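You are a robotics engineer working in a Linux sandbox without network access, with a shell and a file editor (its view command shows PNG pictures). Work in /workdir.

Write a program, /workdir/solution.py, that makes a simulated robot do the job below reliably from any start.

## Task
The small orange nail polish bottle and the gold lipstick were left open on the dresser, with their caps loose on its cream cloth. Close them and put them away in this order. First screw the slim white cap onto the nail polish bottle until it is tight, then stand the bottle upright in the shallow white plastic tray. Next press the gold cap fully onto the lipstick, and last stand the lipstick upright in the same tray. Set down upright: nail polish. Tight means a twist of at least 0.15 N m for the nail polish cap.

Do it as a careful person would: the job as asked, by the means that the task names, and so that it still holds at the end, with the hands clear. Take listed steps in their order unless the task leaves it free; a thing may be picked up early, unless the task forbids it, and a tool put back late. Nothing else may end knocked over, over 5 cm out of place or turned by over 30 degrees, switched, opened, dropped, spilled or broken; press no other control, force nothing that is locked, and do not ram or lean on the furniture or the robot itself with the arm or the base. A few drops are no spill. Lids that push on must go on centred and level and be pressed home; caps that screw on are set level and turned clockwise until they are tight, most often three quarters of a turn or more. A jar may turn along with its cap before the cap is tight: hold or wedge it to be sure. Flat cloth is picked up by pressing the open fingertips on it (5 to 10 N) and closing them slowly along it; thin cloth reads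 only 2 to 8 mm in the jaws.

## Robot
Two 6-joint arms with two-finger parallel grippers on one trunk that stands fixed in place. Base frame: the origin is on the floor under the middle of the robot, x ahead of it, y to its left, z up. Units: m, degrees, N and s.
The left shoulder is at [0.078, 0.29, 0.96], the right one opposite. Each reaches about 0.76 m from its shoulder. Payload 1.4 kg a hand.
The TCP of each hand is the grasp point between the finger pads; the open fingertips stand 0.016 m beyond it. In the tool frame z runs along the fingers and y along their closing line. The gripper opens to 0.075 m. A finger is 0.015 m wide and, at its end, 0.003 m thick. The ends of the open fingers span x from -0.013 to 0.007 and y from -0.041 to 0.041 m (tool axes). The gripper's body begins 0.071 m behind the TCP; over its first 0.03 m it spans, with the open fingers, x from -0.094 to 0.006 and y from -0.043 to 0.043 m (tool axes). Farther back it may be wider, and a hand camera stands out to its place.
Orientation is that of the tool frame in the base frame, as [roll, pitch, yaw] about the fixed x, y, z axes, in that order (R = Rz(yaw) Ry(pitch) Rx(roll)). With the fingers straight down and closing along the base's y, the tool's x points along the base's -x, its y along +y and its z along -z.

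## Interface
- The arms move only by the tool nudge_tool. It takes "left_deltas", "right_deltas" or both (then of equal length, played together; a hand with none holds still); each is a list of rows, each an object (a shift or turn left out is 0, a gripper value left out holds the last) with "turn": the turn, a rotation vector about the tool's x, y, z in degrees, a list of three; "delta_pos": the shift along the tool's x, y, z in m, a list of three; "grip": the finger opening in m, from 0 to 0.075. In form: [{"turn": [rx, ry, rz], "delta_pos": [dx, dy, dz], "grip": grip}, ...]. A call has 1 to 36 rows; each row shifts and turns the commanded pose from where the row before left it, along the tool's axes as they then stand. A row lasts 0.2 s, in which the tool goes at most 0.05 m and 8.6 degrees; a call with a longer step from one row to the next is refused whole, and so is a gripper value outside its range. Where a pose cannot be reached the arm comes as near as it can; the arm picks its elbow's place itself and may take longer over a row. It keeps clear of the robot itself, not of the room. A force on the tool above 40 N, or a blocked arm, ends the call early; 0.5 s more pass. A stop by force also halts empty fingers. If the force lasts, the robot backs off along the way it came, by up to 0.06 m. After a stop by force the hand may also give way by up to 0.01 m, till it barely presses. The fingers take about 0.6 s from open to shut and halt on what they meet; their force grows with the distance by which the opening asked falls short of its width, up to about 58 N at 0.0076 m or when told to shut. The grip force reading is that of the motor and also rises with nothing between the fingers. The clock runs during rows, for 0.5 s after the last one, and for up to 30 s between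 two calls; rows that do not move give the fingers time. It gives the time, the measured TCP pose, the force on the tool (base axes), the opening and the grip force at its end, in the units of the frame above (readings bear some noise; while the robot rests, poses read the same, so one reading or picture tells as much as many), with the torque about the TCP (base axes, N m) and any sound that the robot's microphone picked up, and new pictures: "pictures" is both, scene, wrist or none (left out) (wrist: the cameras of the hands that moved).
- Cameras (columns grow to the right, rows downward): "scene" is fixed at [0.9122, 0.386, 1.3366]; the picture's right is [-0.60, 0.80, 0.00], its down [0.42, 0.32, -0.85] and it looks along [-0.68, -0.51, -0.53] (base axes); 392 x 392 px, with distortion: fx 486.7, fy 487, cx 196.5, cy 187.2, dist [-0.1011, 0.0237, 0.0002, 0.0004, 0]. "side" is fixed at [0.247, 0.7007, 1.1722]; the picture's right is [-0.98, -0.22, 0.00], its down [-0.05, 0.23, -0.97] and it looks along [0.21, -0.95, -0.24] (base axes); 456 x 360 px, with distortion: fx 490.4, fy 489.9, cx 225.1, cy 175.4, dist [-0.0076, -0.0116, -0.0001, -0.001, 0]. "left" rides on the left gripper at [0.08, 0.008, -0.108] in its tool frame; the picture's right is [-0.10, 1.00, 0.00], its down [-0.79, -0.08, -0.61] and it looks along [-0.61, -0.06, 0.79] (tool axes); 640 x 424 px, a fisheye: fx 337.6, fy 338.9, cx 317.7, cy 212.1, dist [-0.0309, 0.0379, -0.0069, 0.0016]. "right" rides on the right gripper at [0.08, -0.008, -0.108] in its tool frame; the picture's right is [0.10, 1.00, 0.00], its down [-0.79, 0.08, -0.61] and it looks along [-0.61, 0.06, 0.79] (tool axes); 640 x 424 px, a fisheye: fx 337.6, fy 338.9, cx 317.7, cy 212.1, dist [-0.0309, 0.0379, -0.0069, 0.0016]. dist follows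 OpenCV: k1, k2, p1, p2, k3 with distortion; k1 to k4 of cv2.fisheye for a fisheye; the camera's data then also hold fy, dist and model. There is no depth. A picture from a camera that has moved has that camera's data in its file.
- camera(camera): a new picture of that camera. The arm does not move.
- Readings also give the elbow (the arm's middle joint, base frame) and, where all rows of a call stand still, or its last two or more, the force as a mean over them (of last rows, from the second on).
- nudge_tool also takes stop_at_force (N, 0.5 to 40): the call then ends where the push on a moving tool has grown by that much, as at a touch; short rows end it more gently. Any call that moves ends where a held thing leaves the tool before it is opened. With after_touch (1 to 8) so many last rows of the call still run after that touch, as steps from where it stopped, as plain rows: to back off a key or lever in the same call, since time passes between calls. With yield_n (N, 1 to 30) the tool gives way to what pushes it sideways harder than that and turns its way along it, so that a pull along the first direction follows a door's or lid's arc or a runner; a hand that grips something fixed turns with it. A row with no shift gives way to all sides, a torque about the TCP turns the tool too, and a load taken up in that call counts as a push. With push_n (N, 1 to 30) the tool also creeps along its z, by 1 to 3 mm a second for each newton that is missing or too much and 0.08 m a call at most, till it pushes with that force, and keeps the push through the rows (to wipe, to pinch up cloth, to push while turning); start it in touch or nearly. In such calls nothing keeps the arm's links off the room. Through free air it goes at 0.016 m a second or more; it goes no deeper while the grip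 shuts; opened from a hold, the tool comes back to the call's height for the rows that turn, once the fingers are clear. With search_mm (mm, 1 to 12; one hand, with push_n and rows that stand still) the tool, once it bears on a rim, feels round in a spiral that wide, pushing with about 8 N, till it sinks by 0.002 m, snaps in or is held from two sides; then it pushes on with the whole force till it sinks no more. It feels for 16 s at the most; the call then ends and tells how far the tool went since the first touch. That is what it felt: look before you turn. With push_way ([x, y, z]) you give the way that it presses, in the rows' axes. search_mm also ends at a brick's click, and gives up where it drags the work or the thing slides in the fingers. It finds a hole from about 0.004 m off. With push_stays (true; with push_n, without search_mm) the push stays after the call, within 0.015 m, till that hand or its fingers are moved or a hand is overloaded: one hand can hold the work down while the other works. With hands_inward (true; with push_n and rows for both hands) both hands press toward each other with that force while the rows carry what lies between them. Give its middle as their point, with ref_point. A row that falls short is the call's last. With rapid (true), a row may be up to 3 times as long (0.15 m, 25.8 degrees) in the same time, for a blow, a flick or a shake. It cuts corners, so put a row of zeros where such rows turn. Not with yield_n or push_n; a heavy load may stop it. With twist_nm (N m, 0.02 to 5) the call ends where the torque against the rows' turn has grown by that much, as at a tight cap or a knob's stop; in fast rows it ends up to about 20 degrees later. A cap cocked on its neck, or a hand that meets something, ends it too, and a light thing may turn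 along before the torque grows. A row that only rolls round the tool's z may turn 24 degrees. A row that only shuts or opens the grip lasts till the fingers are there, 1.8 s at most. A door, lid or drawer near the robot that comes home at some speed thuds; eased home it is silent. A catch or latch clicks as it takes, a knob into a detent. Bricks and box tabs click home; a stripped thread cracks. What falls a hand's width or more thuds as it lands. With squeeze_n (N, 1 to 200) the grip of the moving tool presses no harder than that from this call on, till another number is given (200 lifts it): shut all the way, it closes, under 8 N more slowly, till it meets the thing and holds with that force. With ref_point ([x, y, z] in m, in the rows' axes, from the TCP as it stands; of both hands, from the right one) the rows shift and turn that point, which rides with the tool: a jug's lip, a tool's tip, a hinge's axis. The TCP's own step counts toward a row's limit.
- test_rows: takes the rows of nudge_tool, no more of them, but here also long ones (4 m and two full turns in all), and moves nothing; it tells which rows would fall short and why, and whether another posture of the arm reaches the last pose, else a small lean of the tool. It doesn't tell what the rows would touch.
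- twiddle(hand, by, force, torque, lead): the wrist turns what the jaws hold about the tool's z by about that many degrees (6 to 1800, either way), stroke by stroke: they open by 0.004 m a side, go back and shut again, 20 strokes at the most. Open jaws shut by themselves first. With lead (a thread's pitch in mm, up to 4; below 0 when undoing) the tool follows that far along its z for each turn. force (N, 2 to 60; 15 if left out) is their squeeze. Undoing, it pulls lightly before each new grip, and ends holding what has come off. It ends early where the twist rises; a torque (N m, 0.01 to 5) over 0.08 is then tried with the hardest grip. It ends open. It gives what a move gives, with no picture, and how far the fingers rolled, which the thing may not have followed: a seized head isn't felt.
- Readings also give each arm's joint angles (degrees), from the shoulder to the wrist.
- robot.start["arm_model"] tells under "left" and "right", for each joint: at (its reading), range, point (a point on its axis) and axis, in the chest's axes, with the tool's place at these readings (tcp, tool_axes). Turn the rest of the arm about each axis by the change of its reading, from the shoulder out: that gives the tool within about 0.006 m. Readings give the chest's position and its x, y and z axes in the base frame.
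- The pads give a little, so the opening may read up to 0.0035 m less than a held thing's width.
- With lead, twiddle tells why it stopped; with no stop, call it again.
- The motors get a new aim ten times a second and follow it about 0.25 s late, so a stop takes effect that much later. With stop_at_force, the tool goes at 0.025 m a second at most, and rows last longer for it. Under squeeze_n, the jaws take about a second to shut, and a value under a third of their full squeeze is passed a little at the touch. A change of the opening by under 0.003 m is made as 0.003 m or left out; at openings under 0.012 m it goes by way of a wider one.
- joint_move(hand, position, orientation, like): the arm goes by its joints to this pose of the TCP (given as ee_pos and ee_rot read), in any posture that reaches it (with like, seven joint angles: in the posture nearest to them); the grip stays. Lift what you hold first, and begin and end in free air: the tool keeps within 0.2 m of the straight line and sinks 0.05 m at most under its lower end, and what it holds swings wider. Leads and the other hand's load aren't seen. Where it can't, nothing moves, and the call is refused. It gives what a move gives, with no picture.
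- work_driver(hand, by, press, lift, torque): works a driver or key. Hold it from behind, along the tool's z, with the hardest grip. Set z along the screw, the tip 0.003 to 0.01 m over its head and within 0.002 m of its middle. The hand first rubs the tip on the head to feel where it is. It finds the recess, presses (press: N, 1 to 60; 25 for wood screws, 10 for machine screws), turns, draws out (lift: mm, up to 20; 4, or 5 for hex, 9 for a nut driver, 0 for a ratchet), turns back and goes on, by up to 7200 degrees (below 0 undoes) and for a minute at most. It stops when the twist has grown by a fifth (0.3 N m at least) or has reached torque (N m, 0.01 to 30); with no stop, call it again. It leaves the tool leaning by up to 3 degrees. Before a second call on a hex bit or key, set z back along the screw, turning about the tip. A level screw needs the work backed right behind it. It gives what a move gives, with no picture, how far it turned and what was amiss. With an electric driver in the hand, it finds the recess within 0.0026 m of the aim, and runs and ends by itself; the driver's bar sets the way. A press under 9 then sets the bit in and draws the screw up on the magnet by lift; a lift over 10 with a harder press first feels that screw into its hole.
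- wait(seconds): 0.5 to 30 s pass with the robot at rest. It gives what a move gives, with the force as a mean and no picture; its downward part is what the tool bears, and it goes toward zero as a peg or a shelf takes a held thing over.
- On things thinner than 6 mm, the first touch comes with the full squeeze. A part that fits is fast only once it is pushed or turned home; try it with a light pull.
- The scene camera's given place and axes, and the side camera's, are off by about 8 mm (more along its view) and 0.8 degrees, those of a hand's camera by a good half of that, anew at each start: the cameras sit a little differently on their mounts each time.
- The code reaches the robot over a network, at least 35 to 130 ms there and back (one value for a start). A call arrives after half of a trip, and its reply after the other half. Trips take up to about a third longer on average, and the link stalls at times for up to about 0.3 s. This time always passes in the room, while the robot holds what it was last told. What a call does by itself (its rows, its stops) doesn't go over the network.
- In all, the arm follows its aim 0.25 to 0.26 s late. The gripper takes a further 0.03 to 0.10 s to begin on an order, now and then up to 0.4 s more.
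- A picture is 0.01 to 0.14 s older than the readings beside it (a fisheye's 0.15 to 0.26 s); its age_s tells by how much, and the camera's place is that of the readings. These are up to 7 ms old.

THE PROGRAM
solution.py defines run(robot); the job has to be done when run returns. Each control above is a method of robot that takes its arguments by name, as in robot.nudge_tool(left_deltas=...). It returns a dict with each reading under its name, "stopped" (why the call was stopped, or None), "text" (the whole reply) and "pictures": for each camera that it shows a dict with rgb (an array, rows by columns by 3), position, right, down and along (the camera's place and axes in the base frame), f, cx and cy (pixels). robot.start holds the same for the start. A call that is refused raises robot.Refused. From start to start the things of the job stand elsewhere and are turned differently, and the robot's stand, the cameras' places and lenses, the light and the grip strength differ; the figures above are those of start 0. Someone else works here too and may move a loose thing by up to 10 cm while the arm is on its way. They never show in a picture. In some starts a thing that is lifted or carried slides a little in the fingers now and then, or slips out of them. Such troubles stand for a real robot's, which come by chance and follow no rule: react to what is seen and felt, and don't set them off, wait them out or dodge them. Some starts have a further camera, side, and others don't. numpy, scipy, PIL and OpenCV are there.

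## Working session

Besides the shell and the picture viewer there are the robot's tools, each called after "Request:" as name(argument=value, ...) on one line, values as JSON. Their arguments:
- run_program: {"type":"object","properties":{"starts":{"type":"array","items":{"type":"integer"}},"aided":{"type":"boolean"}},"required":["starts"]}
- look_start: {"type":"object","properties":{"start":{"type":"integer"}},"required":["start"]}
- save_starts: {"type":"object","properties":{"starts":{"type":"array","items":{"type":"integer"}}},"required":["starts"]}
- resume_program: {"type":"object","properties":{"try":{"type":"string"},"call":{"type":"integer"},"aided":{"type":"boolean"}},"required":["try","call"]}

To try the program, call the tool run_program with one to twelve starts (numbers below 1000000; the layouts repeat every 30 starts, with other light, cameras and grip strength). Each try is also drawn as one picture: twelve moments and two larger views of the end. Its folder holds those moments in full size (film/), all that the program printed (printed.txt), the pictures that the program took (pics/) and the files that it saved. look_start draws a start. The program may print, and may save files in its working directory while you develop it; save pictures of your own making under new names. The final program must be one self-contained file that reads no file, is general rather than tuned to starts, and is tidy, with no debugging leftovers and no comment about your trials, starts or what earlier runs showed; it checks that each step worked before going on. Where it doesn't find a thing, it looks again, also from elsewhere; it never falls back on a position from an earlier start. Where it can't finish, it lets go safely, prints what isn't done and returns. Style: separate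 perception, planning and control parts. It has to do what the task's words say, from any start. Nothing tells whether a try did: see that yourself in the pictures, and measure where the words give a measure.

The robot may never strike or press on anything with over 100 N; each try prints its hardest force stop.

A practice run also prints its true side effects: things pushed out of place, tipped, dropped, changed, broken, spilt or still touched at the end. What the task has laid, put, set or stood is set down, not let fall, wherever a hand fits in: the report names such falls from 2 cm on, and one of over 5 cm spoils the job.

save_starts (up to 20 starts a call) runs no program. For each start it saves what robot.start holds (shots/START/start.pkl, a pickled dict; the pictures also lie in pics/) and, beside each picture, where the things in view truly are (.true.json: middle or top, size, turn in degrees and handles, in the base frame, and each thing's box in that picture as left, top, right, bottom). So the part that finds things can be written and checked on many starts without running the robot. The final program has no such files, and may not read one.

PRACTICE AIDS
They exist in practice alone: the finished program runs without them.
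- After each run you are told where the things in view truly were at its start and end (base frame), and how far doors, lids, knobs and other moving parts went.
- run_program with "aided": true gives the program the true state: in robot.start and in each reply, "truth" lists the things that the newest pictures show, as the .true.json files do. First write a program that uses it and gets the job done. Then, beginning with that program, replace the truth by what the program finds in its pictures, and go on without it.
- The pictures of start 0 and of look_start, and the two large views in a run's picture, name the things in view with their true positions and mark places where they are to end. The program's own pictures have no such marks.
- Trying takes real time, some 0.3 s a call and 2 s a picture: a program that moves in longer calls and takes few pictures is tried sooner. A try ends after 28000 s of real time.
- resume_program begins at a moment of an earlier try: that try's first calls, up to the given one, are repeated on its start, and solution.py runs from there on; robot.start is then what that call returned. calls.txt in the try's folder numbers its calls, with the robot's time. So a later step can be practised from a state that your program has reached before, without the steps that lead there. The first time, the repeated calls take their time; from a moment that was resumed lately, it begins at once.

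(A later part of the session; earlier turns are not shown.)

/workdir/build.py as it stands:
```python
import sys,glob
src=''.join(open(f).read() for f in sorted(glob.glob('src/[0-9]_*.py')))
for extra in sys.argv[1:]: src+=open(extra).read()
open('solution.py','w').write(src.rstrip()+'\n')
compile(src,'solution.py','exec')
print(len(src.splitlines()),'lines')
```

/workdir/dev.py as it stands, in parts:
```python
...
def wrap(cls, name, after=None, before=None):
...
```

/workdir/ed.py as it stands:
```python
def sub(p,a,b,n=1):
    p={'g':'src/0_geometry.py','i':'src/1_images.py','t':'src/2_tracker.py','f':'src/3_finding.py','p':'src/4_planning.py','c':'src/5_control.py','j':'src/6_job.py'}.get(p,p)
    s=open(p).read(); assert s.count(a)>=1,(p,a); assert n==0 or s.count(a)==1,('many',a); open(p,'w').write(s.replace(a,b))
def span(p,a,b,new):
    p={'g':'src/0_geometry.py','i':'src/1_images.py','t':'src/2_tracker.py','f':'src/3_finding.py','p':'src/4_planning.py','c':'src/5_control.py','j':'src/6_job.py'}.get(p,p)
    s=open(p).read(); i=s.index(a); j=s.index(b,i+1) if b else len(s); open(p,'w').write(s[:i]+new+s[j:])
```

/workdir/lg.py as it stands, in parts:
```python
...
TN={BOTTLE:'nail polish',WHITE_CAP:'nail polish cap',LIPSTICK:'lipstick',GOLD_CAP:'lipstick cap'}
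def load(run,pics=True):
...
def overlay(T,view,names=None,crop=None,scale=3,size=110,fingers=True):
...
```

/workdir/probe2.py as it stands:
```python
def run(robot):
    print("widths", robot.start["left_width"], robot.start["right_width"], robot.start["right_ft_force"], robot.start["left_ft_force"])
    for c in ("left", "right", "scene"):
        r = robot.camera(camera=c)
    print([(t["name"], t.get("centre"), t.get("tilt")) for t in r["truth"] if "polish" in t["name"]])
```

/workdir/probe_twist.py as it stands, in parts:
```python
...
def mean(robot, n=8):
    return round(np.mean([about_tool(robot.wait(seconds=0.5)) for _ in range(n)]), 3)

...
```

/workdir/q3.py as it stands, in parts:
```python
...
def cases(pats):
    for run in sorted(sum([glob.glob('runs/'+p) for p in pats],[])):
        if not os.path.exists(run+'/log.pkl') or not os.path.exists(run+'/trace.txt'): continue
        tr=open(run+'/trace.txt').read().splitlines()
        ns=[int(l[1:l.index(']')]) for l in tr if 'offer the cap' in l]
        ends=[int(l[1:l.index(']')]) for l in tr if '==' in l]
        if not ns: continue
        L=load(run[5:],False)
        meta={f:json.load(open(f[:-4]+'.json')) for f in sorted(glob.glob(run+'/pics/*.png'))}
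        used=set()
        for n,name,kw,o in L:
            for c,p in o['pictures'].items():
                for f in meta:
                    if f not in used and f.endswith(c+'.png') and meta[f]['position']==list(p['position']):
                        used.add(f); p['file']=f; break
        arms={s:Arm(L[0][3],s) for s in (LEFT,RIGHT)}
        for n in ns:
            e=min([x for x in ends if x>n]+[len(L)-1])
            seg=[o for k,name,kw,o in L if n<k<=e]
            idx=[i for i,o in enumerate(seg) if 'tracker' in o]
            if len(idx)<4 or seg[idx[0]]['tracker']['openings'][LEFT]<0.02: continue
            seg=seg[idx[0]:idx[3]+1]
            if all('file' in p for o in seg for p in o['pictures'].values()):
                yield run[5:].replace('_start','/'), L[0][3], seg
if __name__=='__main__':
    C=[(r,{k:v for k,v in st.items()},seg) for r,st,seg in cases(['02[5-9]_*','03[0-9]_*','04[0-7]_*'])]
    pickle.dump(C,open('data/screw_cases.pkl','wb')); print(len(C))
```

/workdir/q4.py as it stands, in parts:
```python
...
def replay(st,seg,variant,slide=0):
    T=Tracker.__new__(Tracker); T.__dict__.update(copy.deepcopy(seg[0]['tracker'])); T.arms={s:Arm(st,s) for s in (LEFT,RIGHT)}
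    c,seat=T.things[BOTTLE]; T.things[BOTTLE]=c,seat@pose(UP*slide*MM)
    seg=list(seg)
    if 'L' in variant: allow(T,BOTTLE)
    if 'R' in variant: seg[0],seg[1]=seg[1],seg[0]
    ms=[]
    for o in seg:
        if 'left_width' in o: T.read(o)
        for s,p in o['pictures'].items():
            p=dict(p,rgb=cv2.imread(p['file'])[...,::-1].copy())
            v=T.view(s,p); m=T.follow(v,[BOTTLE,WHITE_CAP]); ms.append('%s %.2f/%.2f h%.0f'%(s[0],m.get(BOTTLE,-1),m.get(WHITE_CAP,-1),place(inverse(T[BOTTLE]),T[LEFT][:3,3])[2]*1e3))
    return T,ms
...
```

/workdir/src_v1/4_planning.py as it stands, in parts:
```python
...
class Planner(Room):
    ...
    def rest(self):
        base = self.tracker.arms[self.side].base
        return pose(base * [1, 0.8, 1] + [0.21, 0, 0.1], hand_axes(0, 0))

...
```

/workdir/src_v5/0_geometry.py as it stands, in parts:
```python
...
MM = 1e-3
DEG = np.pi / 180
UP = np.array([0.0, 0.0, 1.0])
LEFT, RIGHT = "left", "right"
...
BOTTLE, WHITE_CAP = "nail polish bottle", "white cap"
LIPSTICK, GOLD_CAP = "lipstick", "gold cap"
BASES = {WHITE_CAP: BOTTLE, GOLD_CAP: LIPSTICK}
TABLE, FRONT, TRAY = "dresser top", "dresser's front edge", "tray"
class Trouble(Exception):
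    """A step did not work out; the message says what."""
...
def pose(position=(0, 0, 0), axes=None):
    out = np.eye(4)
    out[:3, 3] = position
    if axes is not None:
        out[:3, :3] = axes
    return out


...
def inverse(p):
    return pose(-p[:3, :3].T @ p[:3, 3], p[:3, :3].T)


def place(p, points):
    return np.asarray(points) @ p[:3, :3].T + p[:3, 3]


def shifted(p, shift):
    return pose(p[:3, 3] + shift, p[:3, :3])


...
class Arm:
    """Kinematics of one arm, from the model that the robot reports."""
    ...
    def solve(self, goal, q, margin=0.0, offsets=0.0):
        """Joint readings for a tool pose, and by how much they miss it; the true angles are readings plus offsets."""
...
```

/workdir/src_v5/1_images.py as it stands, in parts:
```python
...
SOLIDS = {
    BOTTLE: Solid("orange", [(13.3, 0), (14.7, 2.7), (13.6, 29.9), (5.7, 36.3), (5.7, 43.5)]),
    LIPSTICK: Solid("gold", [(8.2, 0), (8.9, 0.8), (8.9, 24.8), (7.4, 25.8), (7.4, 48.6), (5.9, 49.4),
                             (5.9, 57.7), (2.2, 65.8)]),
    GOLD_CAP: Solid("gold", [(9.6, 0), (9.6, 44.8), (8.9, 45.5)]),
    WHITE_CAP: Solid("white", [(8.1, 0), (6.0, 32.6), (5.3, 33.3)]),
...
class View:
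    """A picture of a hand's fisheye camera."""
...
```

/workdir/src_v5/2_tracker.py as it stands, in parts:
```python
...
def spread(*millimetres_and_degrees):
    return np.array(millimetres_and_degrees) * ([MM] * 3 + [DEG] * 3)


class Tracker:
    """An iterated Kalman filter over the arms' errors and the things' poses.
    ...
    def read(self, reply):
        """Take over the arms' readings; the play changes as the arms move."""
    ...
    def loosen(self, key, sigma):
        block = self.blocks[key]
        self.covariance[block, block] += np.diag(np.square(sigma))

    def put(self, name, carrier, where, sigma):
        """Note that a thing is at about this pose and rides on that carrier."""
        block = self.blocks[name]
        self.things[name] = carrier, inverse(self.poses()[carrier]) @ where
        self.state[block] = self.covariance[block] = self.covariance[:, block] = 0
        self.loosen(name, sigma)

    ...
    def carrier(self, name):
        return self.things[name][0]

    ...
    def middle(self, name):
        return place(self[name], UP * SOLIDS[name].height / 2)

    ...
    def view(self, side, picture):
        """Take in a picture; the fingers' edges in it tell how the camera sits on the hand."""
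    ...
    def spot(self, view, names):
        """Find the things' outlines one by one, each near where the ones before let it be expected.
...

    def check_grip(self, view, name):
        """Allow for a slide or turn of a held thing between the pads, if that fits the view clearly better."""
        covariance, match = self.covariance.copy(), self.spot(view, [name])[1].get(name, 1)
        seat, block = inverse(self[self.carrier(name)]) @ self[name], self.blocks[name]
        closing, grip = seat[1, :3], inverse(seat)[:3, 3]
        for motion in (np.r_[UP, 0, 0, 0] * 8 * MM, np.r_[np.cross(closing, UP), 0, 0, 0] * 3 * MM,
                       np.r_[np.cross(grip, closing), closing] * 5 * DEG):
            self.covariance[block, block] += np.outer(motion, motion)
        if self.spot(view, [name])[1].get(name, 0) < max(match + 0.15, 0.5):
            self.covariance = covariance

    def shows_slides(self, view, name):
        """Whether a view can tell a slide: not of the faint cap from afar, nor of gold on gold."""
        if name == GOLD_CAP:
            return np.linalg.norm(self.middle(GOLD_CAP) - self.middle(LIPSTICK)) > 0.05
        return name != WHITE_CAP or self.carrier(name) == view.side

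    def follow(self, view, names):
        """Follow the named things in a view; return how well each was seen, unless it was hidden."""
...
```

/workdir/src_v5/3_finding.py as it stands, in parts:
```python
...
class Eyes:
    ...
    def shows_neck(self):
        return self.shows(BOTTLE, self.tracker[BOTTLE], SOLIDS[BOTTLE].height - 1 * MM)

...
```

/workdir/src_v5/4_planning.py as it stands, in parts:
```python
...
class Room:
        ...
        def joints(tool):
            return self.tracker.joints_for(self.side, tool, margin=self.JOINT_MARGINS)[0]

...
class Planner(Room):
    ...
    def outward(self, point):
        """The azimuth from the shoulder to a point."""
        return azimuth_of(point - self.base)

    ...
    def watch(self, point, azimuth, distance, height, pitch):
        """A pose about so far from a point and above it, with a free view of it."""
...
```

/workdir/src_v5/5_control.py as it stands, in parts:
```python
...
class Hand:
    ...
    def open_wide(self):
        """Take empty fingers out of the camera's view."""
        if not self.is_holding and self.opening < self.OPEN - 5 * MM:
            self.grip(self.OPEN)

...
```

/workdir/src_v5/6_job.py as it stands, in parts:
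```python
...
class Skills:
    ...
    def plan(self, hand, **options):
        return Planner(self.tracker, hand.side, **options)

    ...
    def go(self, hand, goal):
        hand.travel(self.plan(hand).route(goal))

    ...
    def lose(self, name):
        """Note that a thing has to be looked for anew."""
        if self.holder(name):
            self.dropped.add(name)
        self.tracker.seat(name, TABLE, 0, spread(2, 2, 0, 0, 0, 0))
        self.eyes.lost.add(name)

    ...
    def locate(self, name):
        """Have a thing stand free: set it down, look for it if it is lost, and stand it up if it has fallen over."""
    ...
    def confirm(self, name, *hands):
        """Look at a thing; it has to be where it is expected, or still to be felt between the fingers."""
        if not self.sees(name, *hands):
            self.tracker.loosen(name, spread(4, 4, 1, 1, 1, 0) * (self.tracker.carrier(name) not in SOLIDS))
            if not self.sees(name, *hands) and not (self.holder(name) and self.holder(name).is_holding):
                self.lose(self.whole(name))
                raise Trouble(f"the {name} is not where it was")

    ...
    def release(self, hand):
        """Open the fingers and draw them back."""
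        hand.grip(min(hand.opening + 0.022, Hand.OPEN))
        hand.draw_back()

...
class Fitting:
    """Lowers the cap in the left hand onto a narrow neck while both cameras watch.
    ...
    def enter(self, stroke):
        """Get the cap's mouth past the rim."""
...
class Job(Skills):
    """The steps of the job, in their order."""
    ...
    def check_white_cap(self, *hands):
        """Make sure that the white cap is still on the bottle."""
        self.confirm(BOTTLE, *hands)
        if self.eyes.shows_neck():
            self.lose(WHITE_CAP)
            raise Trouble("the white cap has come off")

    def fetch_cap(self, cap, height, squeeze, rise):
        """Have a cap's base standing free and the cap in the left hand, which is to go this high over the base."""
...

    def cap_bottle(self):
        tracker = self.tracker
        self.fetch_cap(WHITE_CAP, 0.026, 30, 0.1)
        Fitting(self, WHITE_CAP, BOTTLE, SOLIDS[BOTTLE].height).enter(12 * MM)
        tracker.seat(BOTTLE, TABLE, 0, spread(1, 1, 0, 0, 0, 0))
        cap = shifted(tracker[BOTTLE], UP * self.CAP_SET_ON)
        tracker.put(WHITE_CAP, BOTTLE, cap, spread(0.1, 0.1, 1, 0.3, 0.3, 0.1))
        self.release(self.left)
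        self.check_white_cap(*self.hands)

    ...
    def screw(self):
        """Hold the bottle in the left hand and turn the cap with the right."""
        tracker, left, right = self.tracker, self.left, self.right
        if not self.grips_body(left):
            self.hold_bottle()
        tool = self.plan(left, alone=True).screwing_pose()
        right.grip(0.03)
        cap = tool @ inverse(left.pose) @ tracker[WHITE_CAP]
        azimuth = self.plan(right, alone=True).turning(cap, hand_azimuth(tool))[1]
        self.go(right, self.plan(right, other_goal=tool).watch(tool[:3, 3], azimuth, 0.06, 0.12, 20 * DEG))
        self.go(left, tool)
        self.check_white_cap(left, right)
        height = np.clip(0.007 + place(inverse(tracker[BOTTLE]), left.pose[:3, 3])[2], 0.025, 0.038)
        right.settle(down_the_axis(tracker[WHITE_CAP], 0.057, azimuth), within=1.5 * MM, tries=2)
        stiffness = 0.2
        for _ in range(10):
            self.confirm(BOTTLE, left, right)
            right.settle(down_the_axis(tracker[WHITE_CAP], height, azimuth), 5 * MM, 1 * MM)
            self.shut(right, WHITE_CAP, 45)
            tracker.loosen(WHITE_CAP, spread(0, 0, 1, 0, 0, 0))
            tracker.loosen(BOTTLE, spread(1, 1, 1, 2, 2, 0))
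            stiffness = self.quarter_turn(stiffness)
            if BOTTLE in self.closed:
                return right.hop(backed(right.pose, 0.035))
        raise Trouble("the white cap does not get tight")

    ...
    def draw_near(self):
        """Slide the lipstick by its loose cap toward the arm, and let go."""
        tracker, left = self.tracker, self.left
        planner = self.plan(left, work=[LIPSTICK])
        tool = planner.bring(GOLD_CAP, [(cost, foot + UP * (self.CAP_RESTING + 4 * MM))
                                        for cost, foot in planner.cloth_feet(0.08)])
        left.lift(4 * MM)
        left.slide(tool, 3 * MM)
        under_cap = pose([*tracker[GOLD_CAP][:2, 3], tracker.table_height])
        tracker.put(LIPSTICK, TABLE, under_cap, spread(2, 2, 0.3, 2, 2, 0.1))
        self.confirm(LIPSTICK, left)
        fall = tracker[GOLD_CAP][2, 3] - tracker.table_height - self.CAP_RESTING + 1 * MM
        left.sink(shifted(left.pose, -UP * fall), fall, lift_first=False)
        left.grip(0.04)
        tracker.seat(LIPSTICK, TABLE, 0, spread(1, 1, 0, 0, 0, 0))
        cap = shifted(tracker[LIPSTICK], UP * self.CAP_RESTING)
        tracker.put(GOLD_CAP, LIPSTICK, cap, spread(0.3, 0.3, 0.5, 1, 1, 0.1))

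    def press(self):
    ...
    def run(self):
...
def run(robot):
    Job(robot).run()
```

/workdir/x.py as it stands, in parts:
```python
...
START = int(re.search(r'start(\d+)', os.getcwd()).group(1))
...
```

```bash
cd /workdir && python3 - <<'E'
from ed import *
span('t','    def check_grip(self','    def shows_slides','''    def allow_slide(self, name):
        """Note that a held thing may have slid or turned between the pads."""
        seat, block = inverse(self[self.carrier(name)]) @ self[name], self.blocks[name]
        closing, grip = seat[1, :3], inverse(seat)[:3, 3]
        for motion in (np.r_[UP, 0, 0, 0] * 8 * MM, np.r_[np.cross(closing, UP), 0, 0, 0] * 3 * MM,
                       np.r_[np.cross(grip, closing), closing] * 5 * DEG):
            self.covariance[block, block] += np.outer(motion, motion)

    def check_grip(self, view, name):
        """Allow for a slide of a held thing, if that fits the view clearly better."""
        covariance, match = self.covariance.copy(), self.spot(view, [name])[1].get(name, 1)
        self.allow_slide(name)
        if self.spot(view, [name])[1].get(name, 0) < max(match + 0.15, 0.5):
            self.covariance = covariance

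''')
sub('j','''        if self.eyes.shows_neck():
            self.lose(WHITE_CAP)
            raise Trouble("the white cap has come off")
''','''        if self.eyes.shows_neck() and self.eyes.missed[WHITE_CAP]:
            self.lose(WHITE_CAP)
            raise Trouble("the white cap seems to have come off")

    def is_neck_bare(self):
        """Have the bottle stand free, and see from close by whether it is open."""
        self.locate(BOTTLE)
        self.rest(self.left)
        self.right.open_wide()
        planner, neck = self.plan(self.right), place(self.tracker[BOTTLE], UP * SOLIDS[BOTTLE].height)
        self.go(self.right, planner.watch(neck, planner.outward(neck), 0.1, 0.04, 48 * DEG))
        self.confirm(BOTTLE, self.right)
        return self.eyes.shows_neck()

    def note_cap_on(self, cap, height, sigma):
        """Note that a cap rests at this height on its base, which stands on the cloth."""
        tracker, base = self.tracker, BASES[cap]
        tracker.seat(base, TABLE, 0, spread(1, 1, 0, 0, 0, 0))
        tracker.put(cap, base, shifted(tracker[base], UP * height), sigma)
        self.eyes.lost.discard(cap)
''')
span('j','    def cap_bottle(self):','        self.release(self.left)\n        self.check_white_cap','''    def cap_bottle(self):
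        """Set the white cap on the bottle, unless it was given up for lost and turns out to be there."""
        seat = self.CAP_SET_ON, spread(0.1, 0.1, 1, 0.3, 0.3, 0.1)
        if WHITE_CAP in self.eyes.lost and not self.is_neck_bare():
            return self.note_cap_on(WHITE_CAP, *seat)
        self.fetch_cap(WHITE_CAP, 0.026, 30, 0.1)
        Fitting(self, WHITE_CAP, BOTTLE, SOLIDS[BOTTLE].height).enter(12 * MM)
        self.note_cap_on(WHITE_CAP, *seat)
''')
sub('j','''        tracker.seat(LIPSTICK, TABLE, 0, spread(1, 1, 0, 0, 0, 0))
        cap = shifted(tracker[LIPSTICK], UP * self.CAP_RESTING)
        tracker.put(GOLD_CAP, LIPSTICK, cap, spread(0.3, 0.3, 0.5, 1, 1, 0.1))
''','''        self.note_cap_on(GOLD_CAP, self.CAP_RESTING, spread(0.3, 0.3, 0.5, 1, 1, 0.1))
''')
sub('j','''        self.go(left, tool)
        self.check_white_cap(left, right)
''','''        self.go(left, tool)
        tracker.allow_slide(BOTTLE)
        self.check_white_cap(left, right)
''')
E
diff -r src_v5 src | head -120; cat inj.py x.py y.py; grep -n "def watch" -A16 src/4_planning.py
cat > q5.py <<'E'
from lg import *
import copy, json
import q4
# 045_start280's pictures with the tracker of its aided repeat just after the grasp
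L=load('047_start280',False)
n=max(k for k,name,kw,o in L if k<=52 and 'tracker' in o); print(n)
def pic(n):
    p=json.load(open(f'runs/045_start280/pics/{n}.json')); p['rgb']=cv2.imread(f'runs/045_start280/pics/{n}.png')[...,::-1].copy(); return p
for var in (0,1):
    T=Tracker.__new__(Tracker); T.__dict__.update(copy.deepcopy(L[n][3]['tracker'])); T.arms={s:Arm(L[0][3],s) for s in (LEFT,RIGHT)}
    T.openings={LEFT:0.0265,RIGHT:0.03}
    for a,b in (('085','086'),('090','091'),('112','113'),('131','132'),('149','150')):
        ps={LEFT:pic(a+'_left'),RIGHT:pic(b+'_right')}
        for s,p in ps.items():
            q=T.arms[s].solve(View(p,s).pose@inverse(T.mounts[s]),T.joints[s])[0]
            keep=np.exp(-np.abs(q-T.joints[s]).max()/(40*DEG)); T.loosen((s,'play'),T.PLAY*np.sqrt(1-keep**2)); T.joints[s]=q
        if var and a=='085': T.allow_slide(BOTTLE)
        if a>'100': T.loosen(WHITE_CAP,spread(0,0,1,0,0,0)); T.loosen(BOTTLE,spread(1,1,1,2,2,0))
        out=[]
        for s,p in ps.items():
            m=T.follow(T.view(s,p),T.solids); out.append('%s %.2f/%.2f'%(s[0],m.get(BOTTLE,-1),m.get(WHITE_CAP,-1)))
        print(var,a,*out,(T.middle(BOTTLE)*1e3).round(),(T.middle(WHITE_CAP)*1e3).round())
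print('true 356 -103 859 / 355 -104 891')
E
OMP_NUM_THREADS=1 python3 q5.py
```

```text
diff -r src_v5/2_tracker.py src/2_tracker.py
260,262c260,261
<     def check_grip(self, view, name):
<         """Allow for a slide or turn of a held thing between the pads, if that fits the view clearly better."""
<         covariance, match = self.covariance.copy(), self.spot(view, [name])[1].get(name, 1)
---
>     def allow_slide(self, name):
>         """Note that a held thing may have slid or turned between the pads."""
267a267,271
> 
>     def check_grip(self, view, name):
>         """Allow for a slide of a held thing, if that fits the view clearly better."""
>         covariance, match = self.covariance.copy(), self.spot(view, [name])[1].get(name, 1)
>         self.allow_slide(name)
diff -r src_v5/6_job.py src/6_job.py
403c403
<         if self.eyes.shows_neck():
---
>         if self.eyes.shows_neck() and self.eyes.missed[WHITE_CAP]:
405c405,422
<             raise Trouble("the white cap has come off")
---
>             raise Trouble("the white cap seems to have come off")
> 
>     def is_neck_bare(self):
>         """Have the bottle stand free, and see from close by whether it is open."""
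>         self.locate(BOTTLE)
>         self.rest(self.left)
>         self.right.open_wide()
>         planner, neck = self.plan(self.right), place(self.tracker[BOTTLE], UP * SOLIDS[BOTTLE].height)
>         self.go(self.right, planner.watch(neck, planner.outward(neck), 0.1, 0.04, 48 * DEG))
>         self.confirm(BOTTLE, self.right)
>         return self.eyes.shows_neck()
> 
>     def note_cap_on(self, cap, height, sigma):
>         """Note that a cap rests at this height on its base, which stands on the cloth."""
>         tracker, base = self.tracker, BASES[cap]
>         tracker.seat(base, TABLE, 0, spread(1, 1, 0, 0, 0, 0))
>         tracker.put(cap, base, shifted(tracker[base], UP * height), sigma)
>         self.eyes.lost.discard(cap)
417c434,437
<         tracker = self.tracker
---
>         """Set the white cap on the bottle, unless it was given up for lost and turns out to be there."""
>         seat = self.CAP_SET_ON, spread(0.1, 0.1, 1, 0.3, 0.3, 0.1)
>         if WHITE_CAP in self.eyes.lost and not self.is_neck_bare():
>             return self.note_cap_on(WHITE_CAP, *seat)
420,422c440
<         tracker.seat(BOTTLE, TABLE, 0, spread(1, 1, 0, 0, 0, 0))
<         cap = shifted(tracker[BOTTLE], UP * self.CAP_SET_ON)
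<         tracker.put(WHITE_CAP, BOTTLE, cap, spread(0.1, 0.1, 1, 0.3, 0.3, 0.1))
---
>         self.note_cap_on(WHITE_CAP, *seat)
472a491
>         tracker.allow_slide(BOTTLE)
564,566c583
<         tracker.seat(LIPSTICK, TABLE, 0, spread(1, 1, 0, 0, 0, 0))
<         cap = shifted(tracker[LIPSTICK], UP * self.CAP_RESTING)
<         tracker.put(GOLD_CAP, LIPSTICK, cap, spread(0.3, 0.3, 0.5, 1, 1, 0.1))
---
>         self.note_cap_on(GOLD_CAP, self.CAP_RESTING, spread(0.3, 0.3, 0.5, 1, 1, 0.1))
# start: (thing, hand, n-th long move with it, share, tilt about tool x,y)
DROPS = {231: (BOTTLE, LEFT, 0, 0.85, 15, 0), 233: (LIPSTICK, LEFT, 0, 0.5, 10, 0), 236: (BOTTLE, LEFT, 0, 0.95, 0, 0),
         238: (BOTTLE, LEFT, 0, 0.7, 0, -15), 232: (LIPSTICK, LEFT, 0, 0.3, -10, 10)}
UNTIL_BOTTLE = {s for s, d in DROPS.items() if d[0] in (BOTTLE, WHITE_CAP)}
def _peek(j, hand, tool):
    if sys._getframe(2).f_code.co_name == 'lay_down':
        R.camera(camera=hand.side); n = j.tracker.load(hand.side)[0]; t = R.truth[TN[n]]
        log('   laying: tilt est %.0f' % np.degrees(np.arccos(j.tracker[n][2, 2])), 'true', t['tilt'], t['n'])
wrap(Skills, 'touch_down', before=_peek)
STOP_AT_TROUBLE=False
import re
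START = int(re.search(r'start(\d+)', os.getcwd()).group(1))
_drive = Hand.drive
def _inj(h, aims):
    d = DROPS.get(START)
    if d and not RESUME and h.side == d[1] and h.tracker.load(h.side)[:1] == [d[0]] and sys._getframe(3).f_code.co_name == 'go':
        if d[2] > 0: DROPS[START] = (d[0], d[1], d[2] - 1, *d[3:])
        else:
            del DROPS[START]
            ps = [h.arm.forward(q) for q in aims]; k = max(1, int(d[3] * len(ps)) - 2)
            ps = [p @ offset(np.r_[0, 0, 0, d[4], d[5], 0] * DEG * min(1, (i + 1) / k)) for i, p in enumerate(ps)]
            h.send(ps[:k]); h.send(ps[k:k + 4], grip=h.opening + 0.008); h.send([h.aim], grip=0)
            log('INJECTED DROP', d)
            raise Trouble('injected drop')
    _drive(h, aims)
Hand.drive = _inj
def _stop(j): raise SystemError
if START in UNTIL_BOTTLE: Job.cap_lipstick = _stop
RESUME='032_start220/ck_112.pkl'; CLEAR=True
226:    def watch(self, point, azimuth, distance, height, pitch):
227-        """A pose about so far from a point and above it, with a free view of it."""
228-        def things_in_the_way(tool):
229-            eye = place(tool, self.tracker.mounts[self.side][:3, 3])
230-            return sum(SOLIDS.get(name, Tray).hides(place(frame, [point]), place(frame, eye))[0]
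231-                       for name, frame in self.frames.items()
232-                       if name != FRONT and np.linalg.norm(place(frame, point)[:2]) > 0.02)
233-
234-        options = [(0.5 * abs(turn) + 3 * (farther + higher),
235-                    pose(point - heading(azimuth + turn) * (distance + farther) + UP * (height + higher),
236-                         hand_axes(azimuth + turn, pitch)))
237-                   for turn in self.TURNS for farther in (0, 0.015, 0.03, 0.05, 0.08)
238-                   for higher in (0, 0.02, 0.04, 0.07)]
239-        return self.best(options, "look on", things_in_the_way)
240-
241-    def views_down(self, point):
242-        """Poses from which the camera looks down on a point, as steeply as the arm allows."""
51
0 085 l 0.21/0.75 r 0.90/1.15 [ 356. -107.  866.] [ 355. -108.  901.]
0 090 l 0.34/0.85 r 0.38/1.11 [ 358. -105.  865.] [ 356. -106.  899.]
0 112 l 0.28/0.85 r 0.43/0.94 [ 359. -105.  864.] [ 357. -105.  898.]
0 131 l 0.26/0.83 r 0.50/0.79 [ 358. -106.  862.] [ 357. -107.  896.]
0 149 l 0.25/0.90 r 0.58/0.64 [ 355. -110.  864.] [ 352. -114.  898.]
1 085 l 0.21/0.75 r 0.97/0.87 [ 358. -104.  862.] [ 356. -104.  896.]
1 090 l 0.22/0.61 r 0.64/1.25 [ 360. -102.  861.] [ 358. -101.  895.]
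1 112 l 0.30/0.82 r 0.71/0.73 [ 358. -103.  862.] [ 354. -107.  897.]
1 131 l 0.28/0.87 r 0.81/0.74 [ 357. -105.  862.] [ 354. -109.  898.]
1 149 l 0.20/0.75 r 0.89/0.69 [ 356. -106.  861.] [ 353. -111.  897.]
true 356 -103 859 / 355 -104 891
```

```bash
cd /workdir && sed -n 40,60p lg.py; python3 - <<'E'
s=open('q5.py').read()
s=s.replace("m=T.follow(T.view(s,p),T.solids);","v=T.view(s,p); m=T.follow(v,T.solids); ims[var,s].append(overlay(T,v,[BOTTLE,WHITE_CAP],scale=300/(200 if s==LEFT else 120),size=200 if s==LEFT else 120));")
s=s.replace("for var in (0,1):","ims={(a,b):[] for a in (0,1) for b in (LEFT,RIGHT)}\nfor var in (0,1):")
s=s.replace("(T.middle(WHITE_CAP)*1e3).round())","(T.middle(WHITE_CAP)*1e3).round(),'axis in hand',(inverse(T[LEFT])@T[BOTTLE])[:3,2]/DEG,'cap',(inverse(T[BOTTLE])@T[WHITE_CAP])[:3,3]*1e3)")
s+="cv2.imwrite('pics/q280.png',np.vstack([np.hstack(v) for v in ims.values()])[...,::-1])\n"
open('q6.py','w').write(s)
E
OMP_NUM_THREADS=1 python3 q6.py
```

```text
    for o,col in O:
        for p in o.pixels: cv2.circle(im,tuple(np.round((p-[x0,y0])*scale).astype(int).tolist()),0,col,-1)
    extra=[]
    if TRAY in P: c4=np.array([[1,1],[1,-1],[-1,-1],[-1,1],[1,1]])*Tray.HALF; extra+=[place(P[TRAY],[*(a+(b-a)*t),Tray.HEIGHT]) for a,b in zip(c4,c4[1:]) for t in np.linspace(0,1,20)]
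    if FRONT in P: extra+=[place(P[FRONT],[0,t,0]) for t in np.linspace(-.3,.3,80)]
    for p in extra: cv2.circle(im,tuple(np.round((view.project(p)-[x0,y0])*scale).astype(int).tolist()),1,(255,0,255),-1)
    return np.ascontiguousarray(im[::-1,::-1])
51
0 085 l 0.21/0.75 r 0.90/1.15 [ 356. -107.  866.] [ 355. -108.  901.] axis in hand [-56.9   -2.03  -6.37] cap [-0.14  0.14 39.5 ]
0 090 l 0.34/0.85 r 0.38/1.11 [ 358. -105.  865.] [ 356. -106.  899.] axis in hand [-56.85  -2.32  -6.72] cap [-0.08 -0.04 39.41]
0 112 l 0.28/0.85 r 0.43/0.94 [ 359. -105.  864.] [ 357. -105.  898.] axis in hand [-56.8   -1.9   -7.28] cap [-0.03 -0.12 38.93]
0 131 l 0.26/0.83 r 0.50/0.79 [ 358. -106.  862.] [ 357. -107.  896.] axis in hand [-57.    -1.94  -5.47] cap [ 0.02 -0.22 38.39]
0 149 l 0.25/0.90 r 0.58/0.64 [ 355. -110.  864.] [ 352. -114.  898.] axis in hand [-56.56  -8.03  -4.45] cap [ 0.22 -0.19 40.41]
1 085 l 0.21/0.75 r 0.97/0.87 [ 358. -104.  862.] [ 356. -104.  896.] axis in hand [-56.65  -1.27  -8.46] cap [-0.1   0.16 39.51]
1 090 l 0.22/0.61 r 0.64/1.25 [ 360. -102.  861.] [ 358. -101.  895.] axis in hand [-56.62  -1.06  -8.73] cap [-0.02  0.1  39.51]
1 112 l 0.30/0.82 r 0.71/0.73 [ 358. -103.  862.] [ 354. -107.  897.] axis in hand [-56.25  -8.55  -6.75] cap [ 0.12  0.1  40.31]
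1 131 l 0.28/0.87 r 0.81/0.74 [ 357. -105.  862.] [ 354. -109.  898.] axis in hand [-56.49  -7.97  -5.34] cap [ 0.37  0.04 41.54]
1 149 l 0.20/0.75 r 0.89/0.69 [ 356. -106.  861.] [ 353. -111.  897.] axis in hand [-56.47  -8.55  -4.57] cap [ 0.44  0.02 41.73]
true 356 -103 859 / 355 -104 891
```

View /workdir/pics/q280.png

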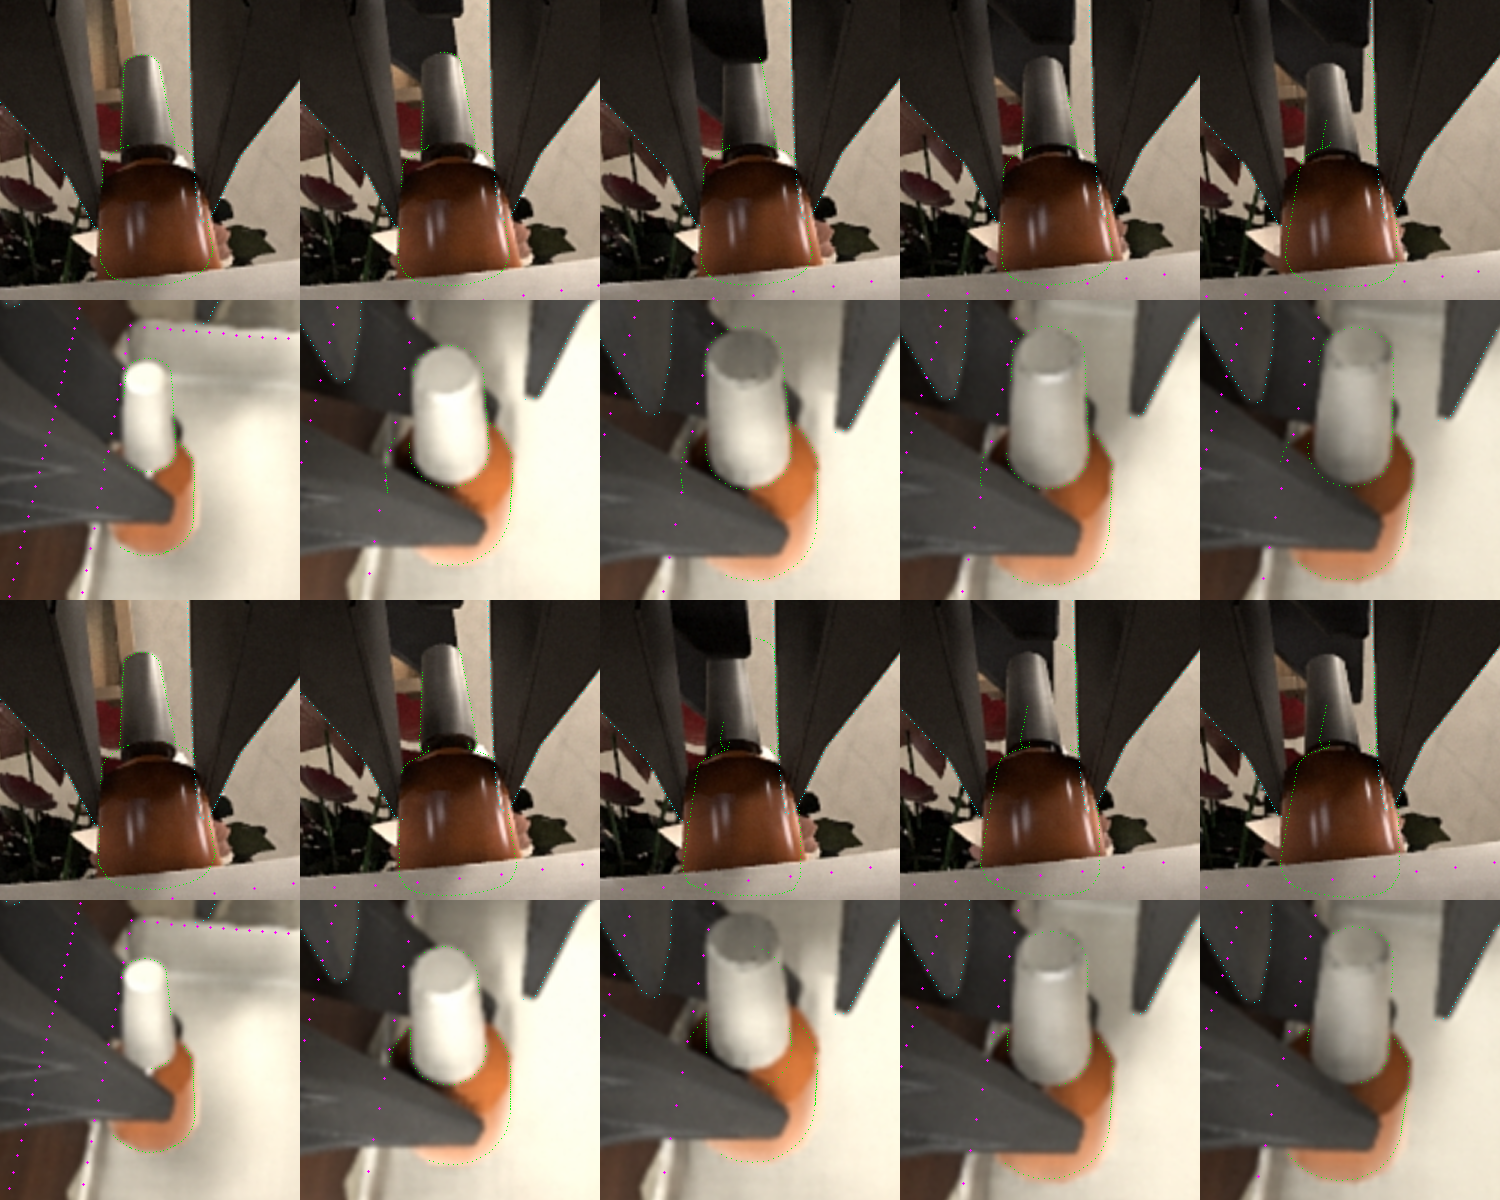

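```bash
cd /workdir && python3 - <<'E'
from ed import *
span('t','    def allow_slide(self','    def check_grip','''    def allow_slide(self, name, along=8 * MM, across=3 * MM, turn=5 * DEG):
        """Note that a held thing may have slid on the pads, along or across its axis, or turned between them."""
        seat, block = inverse(self[self.carrier(name)]) @ self[name], self.blocks[name]
        closing, grip = seat[1, :3], inverse(seat)[:3, 3]
        for motion in (np.r_[UP, 0, 0, 0] * along, np.r_[np.cross(closing, UP), 0, 0, 0] * across,
                       np.r_[np.cross(grip, closing), closing] * turn):
            self.covariance[block, block] += np.outer(motion, motion)

''')
sub('j','tracker.loosen(BOTTLE, spread(1, 1, 1, 2, 2, 0))','tracker.allow_slide(BOTTLE, 1.5 * MM, 1 * MM, 2 * DEG)')
s=open('q3.py').read().replace("seg=seg[idx[0]:idx[3]+1]","seg=seg[idx[0]:idx[-1]+1]").replace('screw_cases','screw_full')
s=s.replace("yield run[5:].replace('_start','/'), L[0][3], seg","yield run[5:].replace('_start','/'), L[0][3], [seg[0]]+[{k:v for k,v in o.items() if k not in ('tracker','text')} for o in seg[1:]]")
open('q3b.py','w').write(s)
s=open('q6.py').read().replace("T.loosen(BOTTLE,spread(1,1,1,2,2,0))","T.allow_slide(BOTTLE,1.5*MM,1*MM,2*DEG)"); open('q6.py','w').write(s)
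E
export OMP_NUM_THREADS=1; python3 q6.py | tail -6; python3 q3b.py
cat > q7.py <<'E'
from lg import *
import copy
C=pickle.load(open('data/screw_full.pkl','rb'))
def replay(st,seg,new):
    T=Tracker.__new__(Tracker); T.__dict__.update(copy.deepcopy(seg[0]['tracker'])); T.arms={s:Arm(st,s) for s in (LEFT,RIGHT)}
    if new: T.allow_slide(BOTTLE)
    rows=[]; shut=False
    for o in seg:
        if 'left_width' in o:
            T.read(o)
            if o['right_width']<0.02 and not shut:
                T.loosen(WHITE_CAP,spread(0,0,1,0,0,0))
                T.allow_slide(BOTTLE,1.5*MM,1*MM,2*DEG) if new else T.loosen(BOTTLE,spread(1,1,1,2,2,0))
            shut=o['right_width']<0.02
        for s,p in o['pictures'].items():
            p=dict(p,rgb=cv2.imread(p['file'])[...,::-1].copy())
            m=T.follow(T.view(s,p),T.solids)
            tr={t['name']:t for t in o['truth']}
            if s==RIGHT and TN[BOTTLE] in tr and TN[WHITE_CAP] in tr:
                e=[(T.middle(n)-tr[TN[n]]['centre'])*1e3 for n in (BOTTLE,WHITE_CAP)]
                rows.append([m.get(BOTTLE,0),m.get(WHITE_CAP,0),np.linalg.norm((e[1]-e[0])[:2]),abs(np.degrees(np.arccos(T[BOTTLE][2,2]))-tr[TN[BOTTLE]]['tilt']),*e[1]])
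    A=np.array(rows)
    return [A[:,0].mean(),A[:,1].mean(),A[1:,2].max(),A[1:,3].max(),np.linalg.norm(A[1:,4:]-A[1,4:],axis=1).max()]
for r,st,seg in C[int(sys.argv[1])::2]:
    print(r,*['%.2f'%x for n in (0,1) for x in replay(st,seg,n)],flush=True)
E
(timeout 500 python3 q7.py 0 > o4a.txt &  timeout 500 python3 q7.py 1 > o4b.txt; wait); cat o4a.txt o4b.txt | sort > o7.txt; python3 - <<'E'
import numpy as np
rows=[l.split() for l in open('/workdir/o7.txt')]; A=np.array([[float(x) for x in r[1:]] for r in rows])
print(len(A),'matchB matchW lean_mm tilt_err drift'); print(A.mean(0).round(2).reshape(2,5))
for r,a in zip(rows,A):
    if max(a[2],a[7])>2.8 or max(a[3],a[8])>4 or max(a[4],a[9])>5: print(*r[:6],'|',*r[6:])
E
```

```text
1 085 l 0.21/0.75 r 0.97/0.87 [ 358. -104.  862.] [ 356. -104.  896.] axis in hand [-56.65  -1.27  -8.46] cap [-0.1   0.16 39.51]
1 090 l 0.22/0.61 r 0.64/1.25 [ 360. -102.  861.] [ 358. -101.  895.] axis in hand [-56.62  -1.06  -8.73] cap [-0.02  0.1  39.51]
1 112 l 0.32/0.59 r 0.71/0.98 [ 360. -102.  860.] [ 358. -101.  894.] axis in hand [-56.66  -1.02  -8.42] cap [-0.02  0.09 39.23]
1 131 l 0.32/0.59 r 0.73/0.71 [ 359. -103.  859.] [ 358. -103.  892.] axis in hand [-56.95  -0.8   -6.22] cap [-0.05  0.03 38.28]
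1 149 l 0.23/0.54 r 0.81/0.67 [ 358. -103.  858.] [ 358. -104.  890.] axis in hand [-57.04  -0.65  -5.42] cap [-0.09 -0.02 37.37]
true 356 -103 859 / 355 -104 891
113
113 matchB matchW lean_mm tilt_err drift
[[0.82 0.77 1.06 0.98 2.09]
 [0.82 0.78 0.99 0.92 1.92]]
025/3 0.29 0.28 4.39 5.77 12.17 | 0.57 0.71 1.88 3.20 3.41
027/129 0.71 1.09 1.18 1.47 6.95 | 0.79 1.10 1.17 1.57 5.23
027/139 0.47 0.64 1.15 1.59 7.42 | 0.67 0.80 1.05 0.82 8.80
028/129 0.66 1.13 1.11 2.10 6.21 | 0.69 1.12 0.71 0.91 4.97
039/254 0.59 0.47 1.50 1.78 6.13 | 0.76 0.71 0.90 1.54 2.52
```

```bash
cd /workdir && cat > inj2.py <<'E'
DROPS = {299: (WHITE_CAP, LEFT, 0, 0.4, 0, 0), 300: (WHITE_CAP, LEFT, 0, 0.25, 10, 0)}
UNTIL_BOTTLE = {297, 298, 299, 300, 312, 321}
E
cat > fa.py <<'E'
ALARM = {297: 'screw', 298: 'cap_bottle', 312: 'screw', 321: 'cap_bottle'}
_cwc = Job.check_white_cap
def _fa(j, *hands):
    if ALARM.get(START) == sys._getframe(1).f_code.co_name:
        del ALARM[START]; j.confirm(BOTTLE, *hands); j.lose(WHITE_CAP); raise Trouble('injected false alarm')
    _cwc(j, *hands)
Job.check_white_cap = _fa
wrap(Job, 'is_neck_bare', lambda r, j: print('neck bare:', r))
E
python3 build.py dev.py inj2.py x.py fa.py
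```

```text
2435 lines
```

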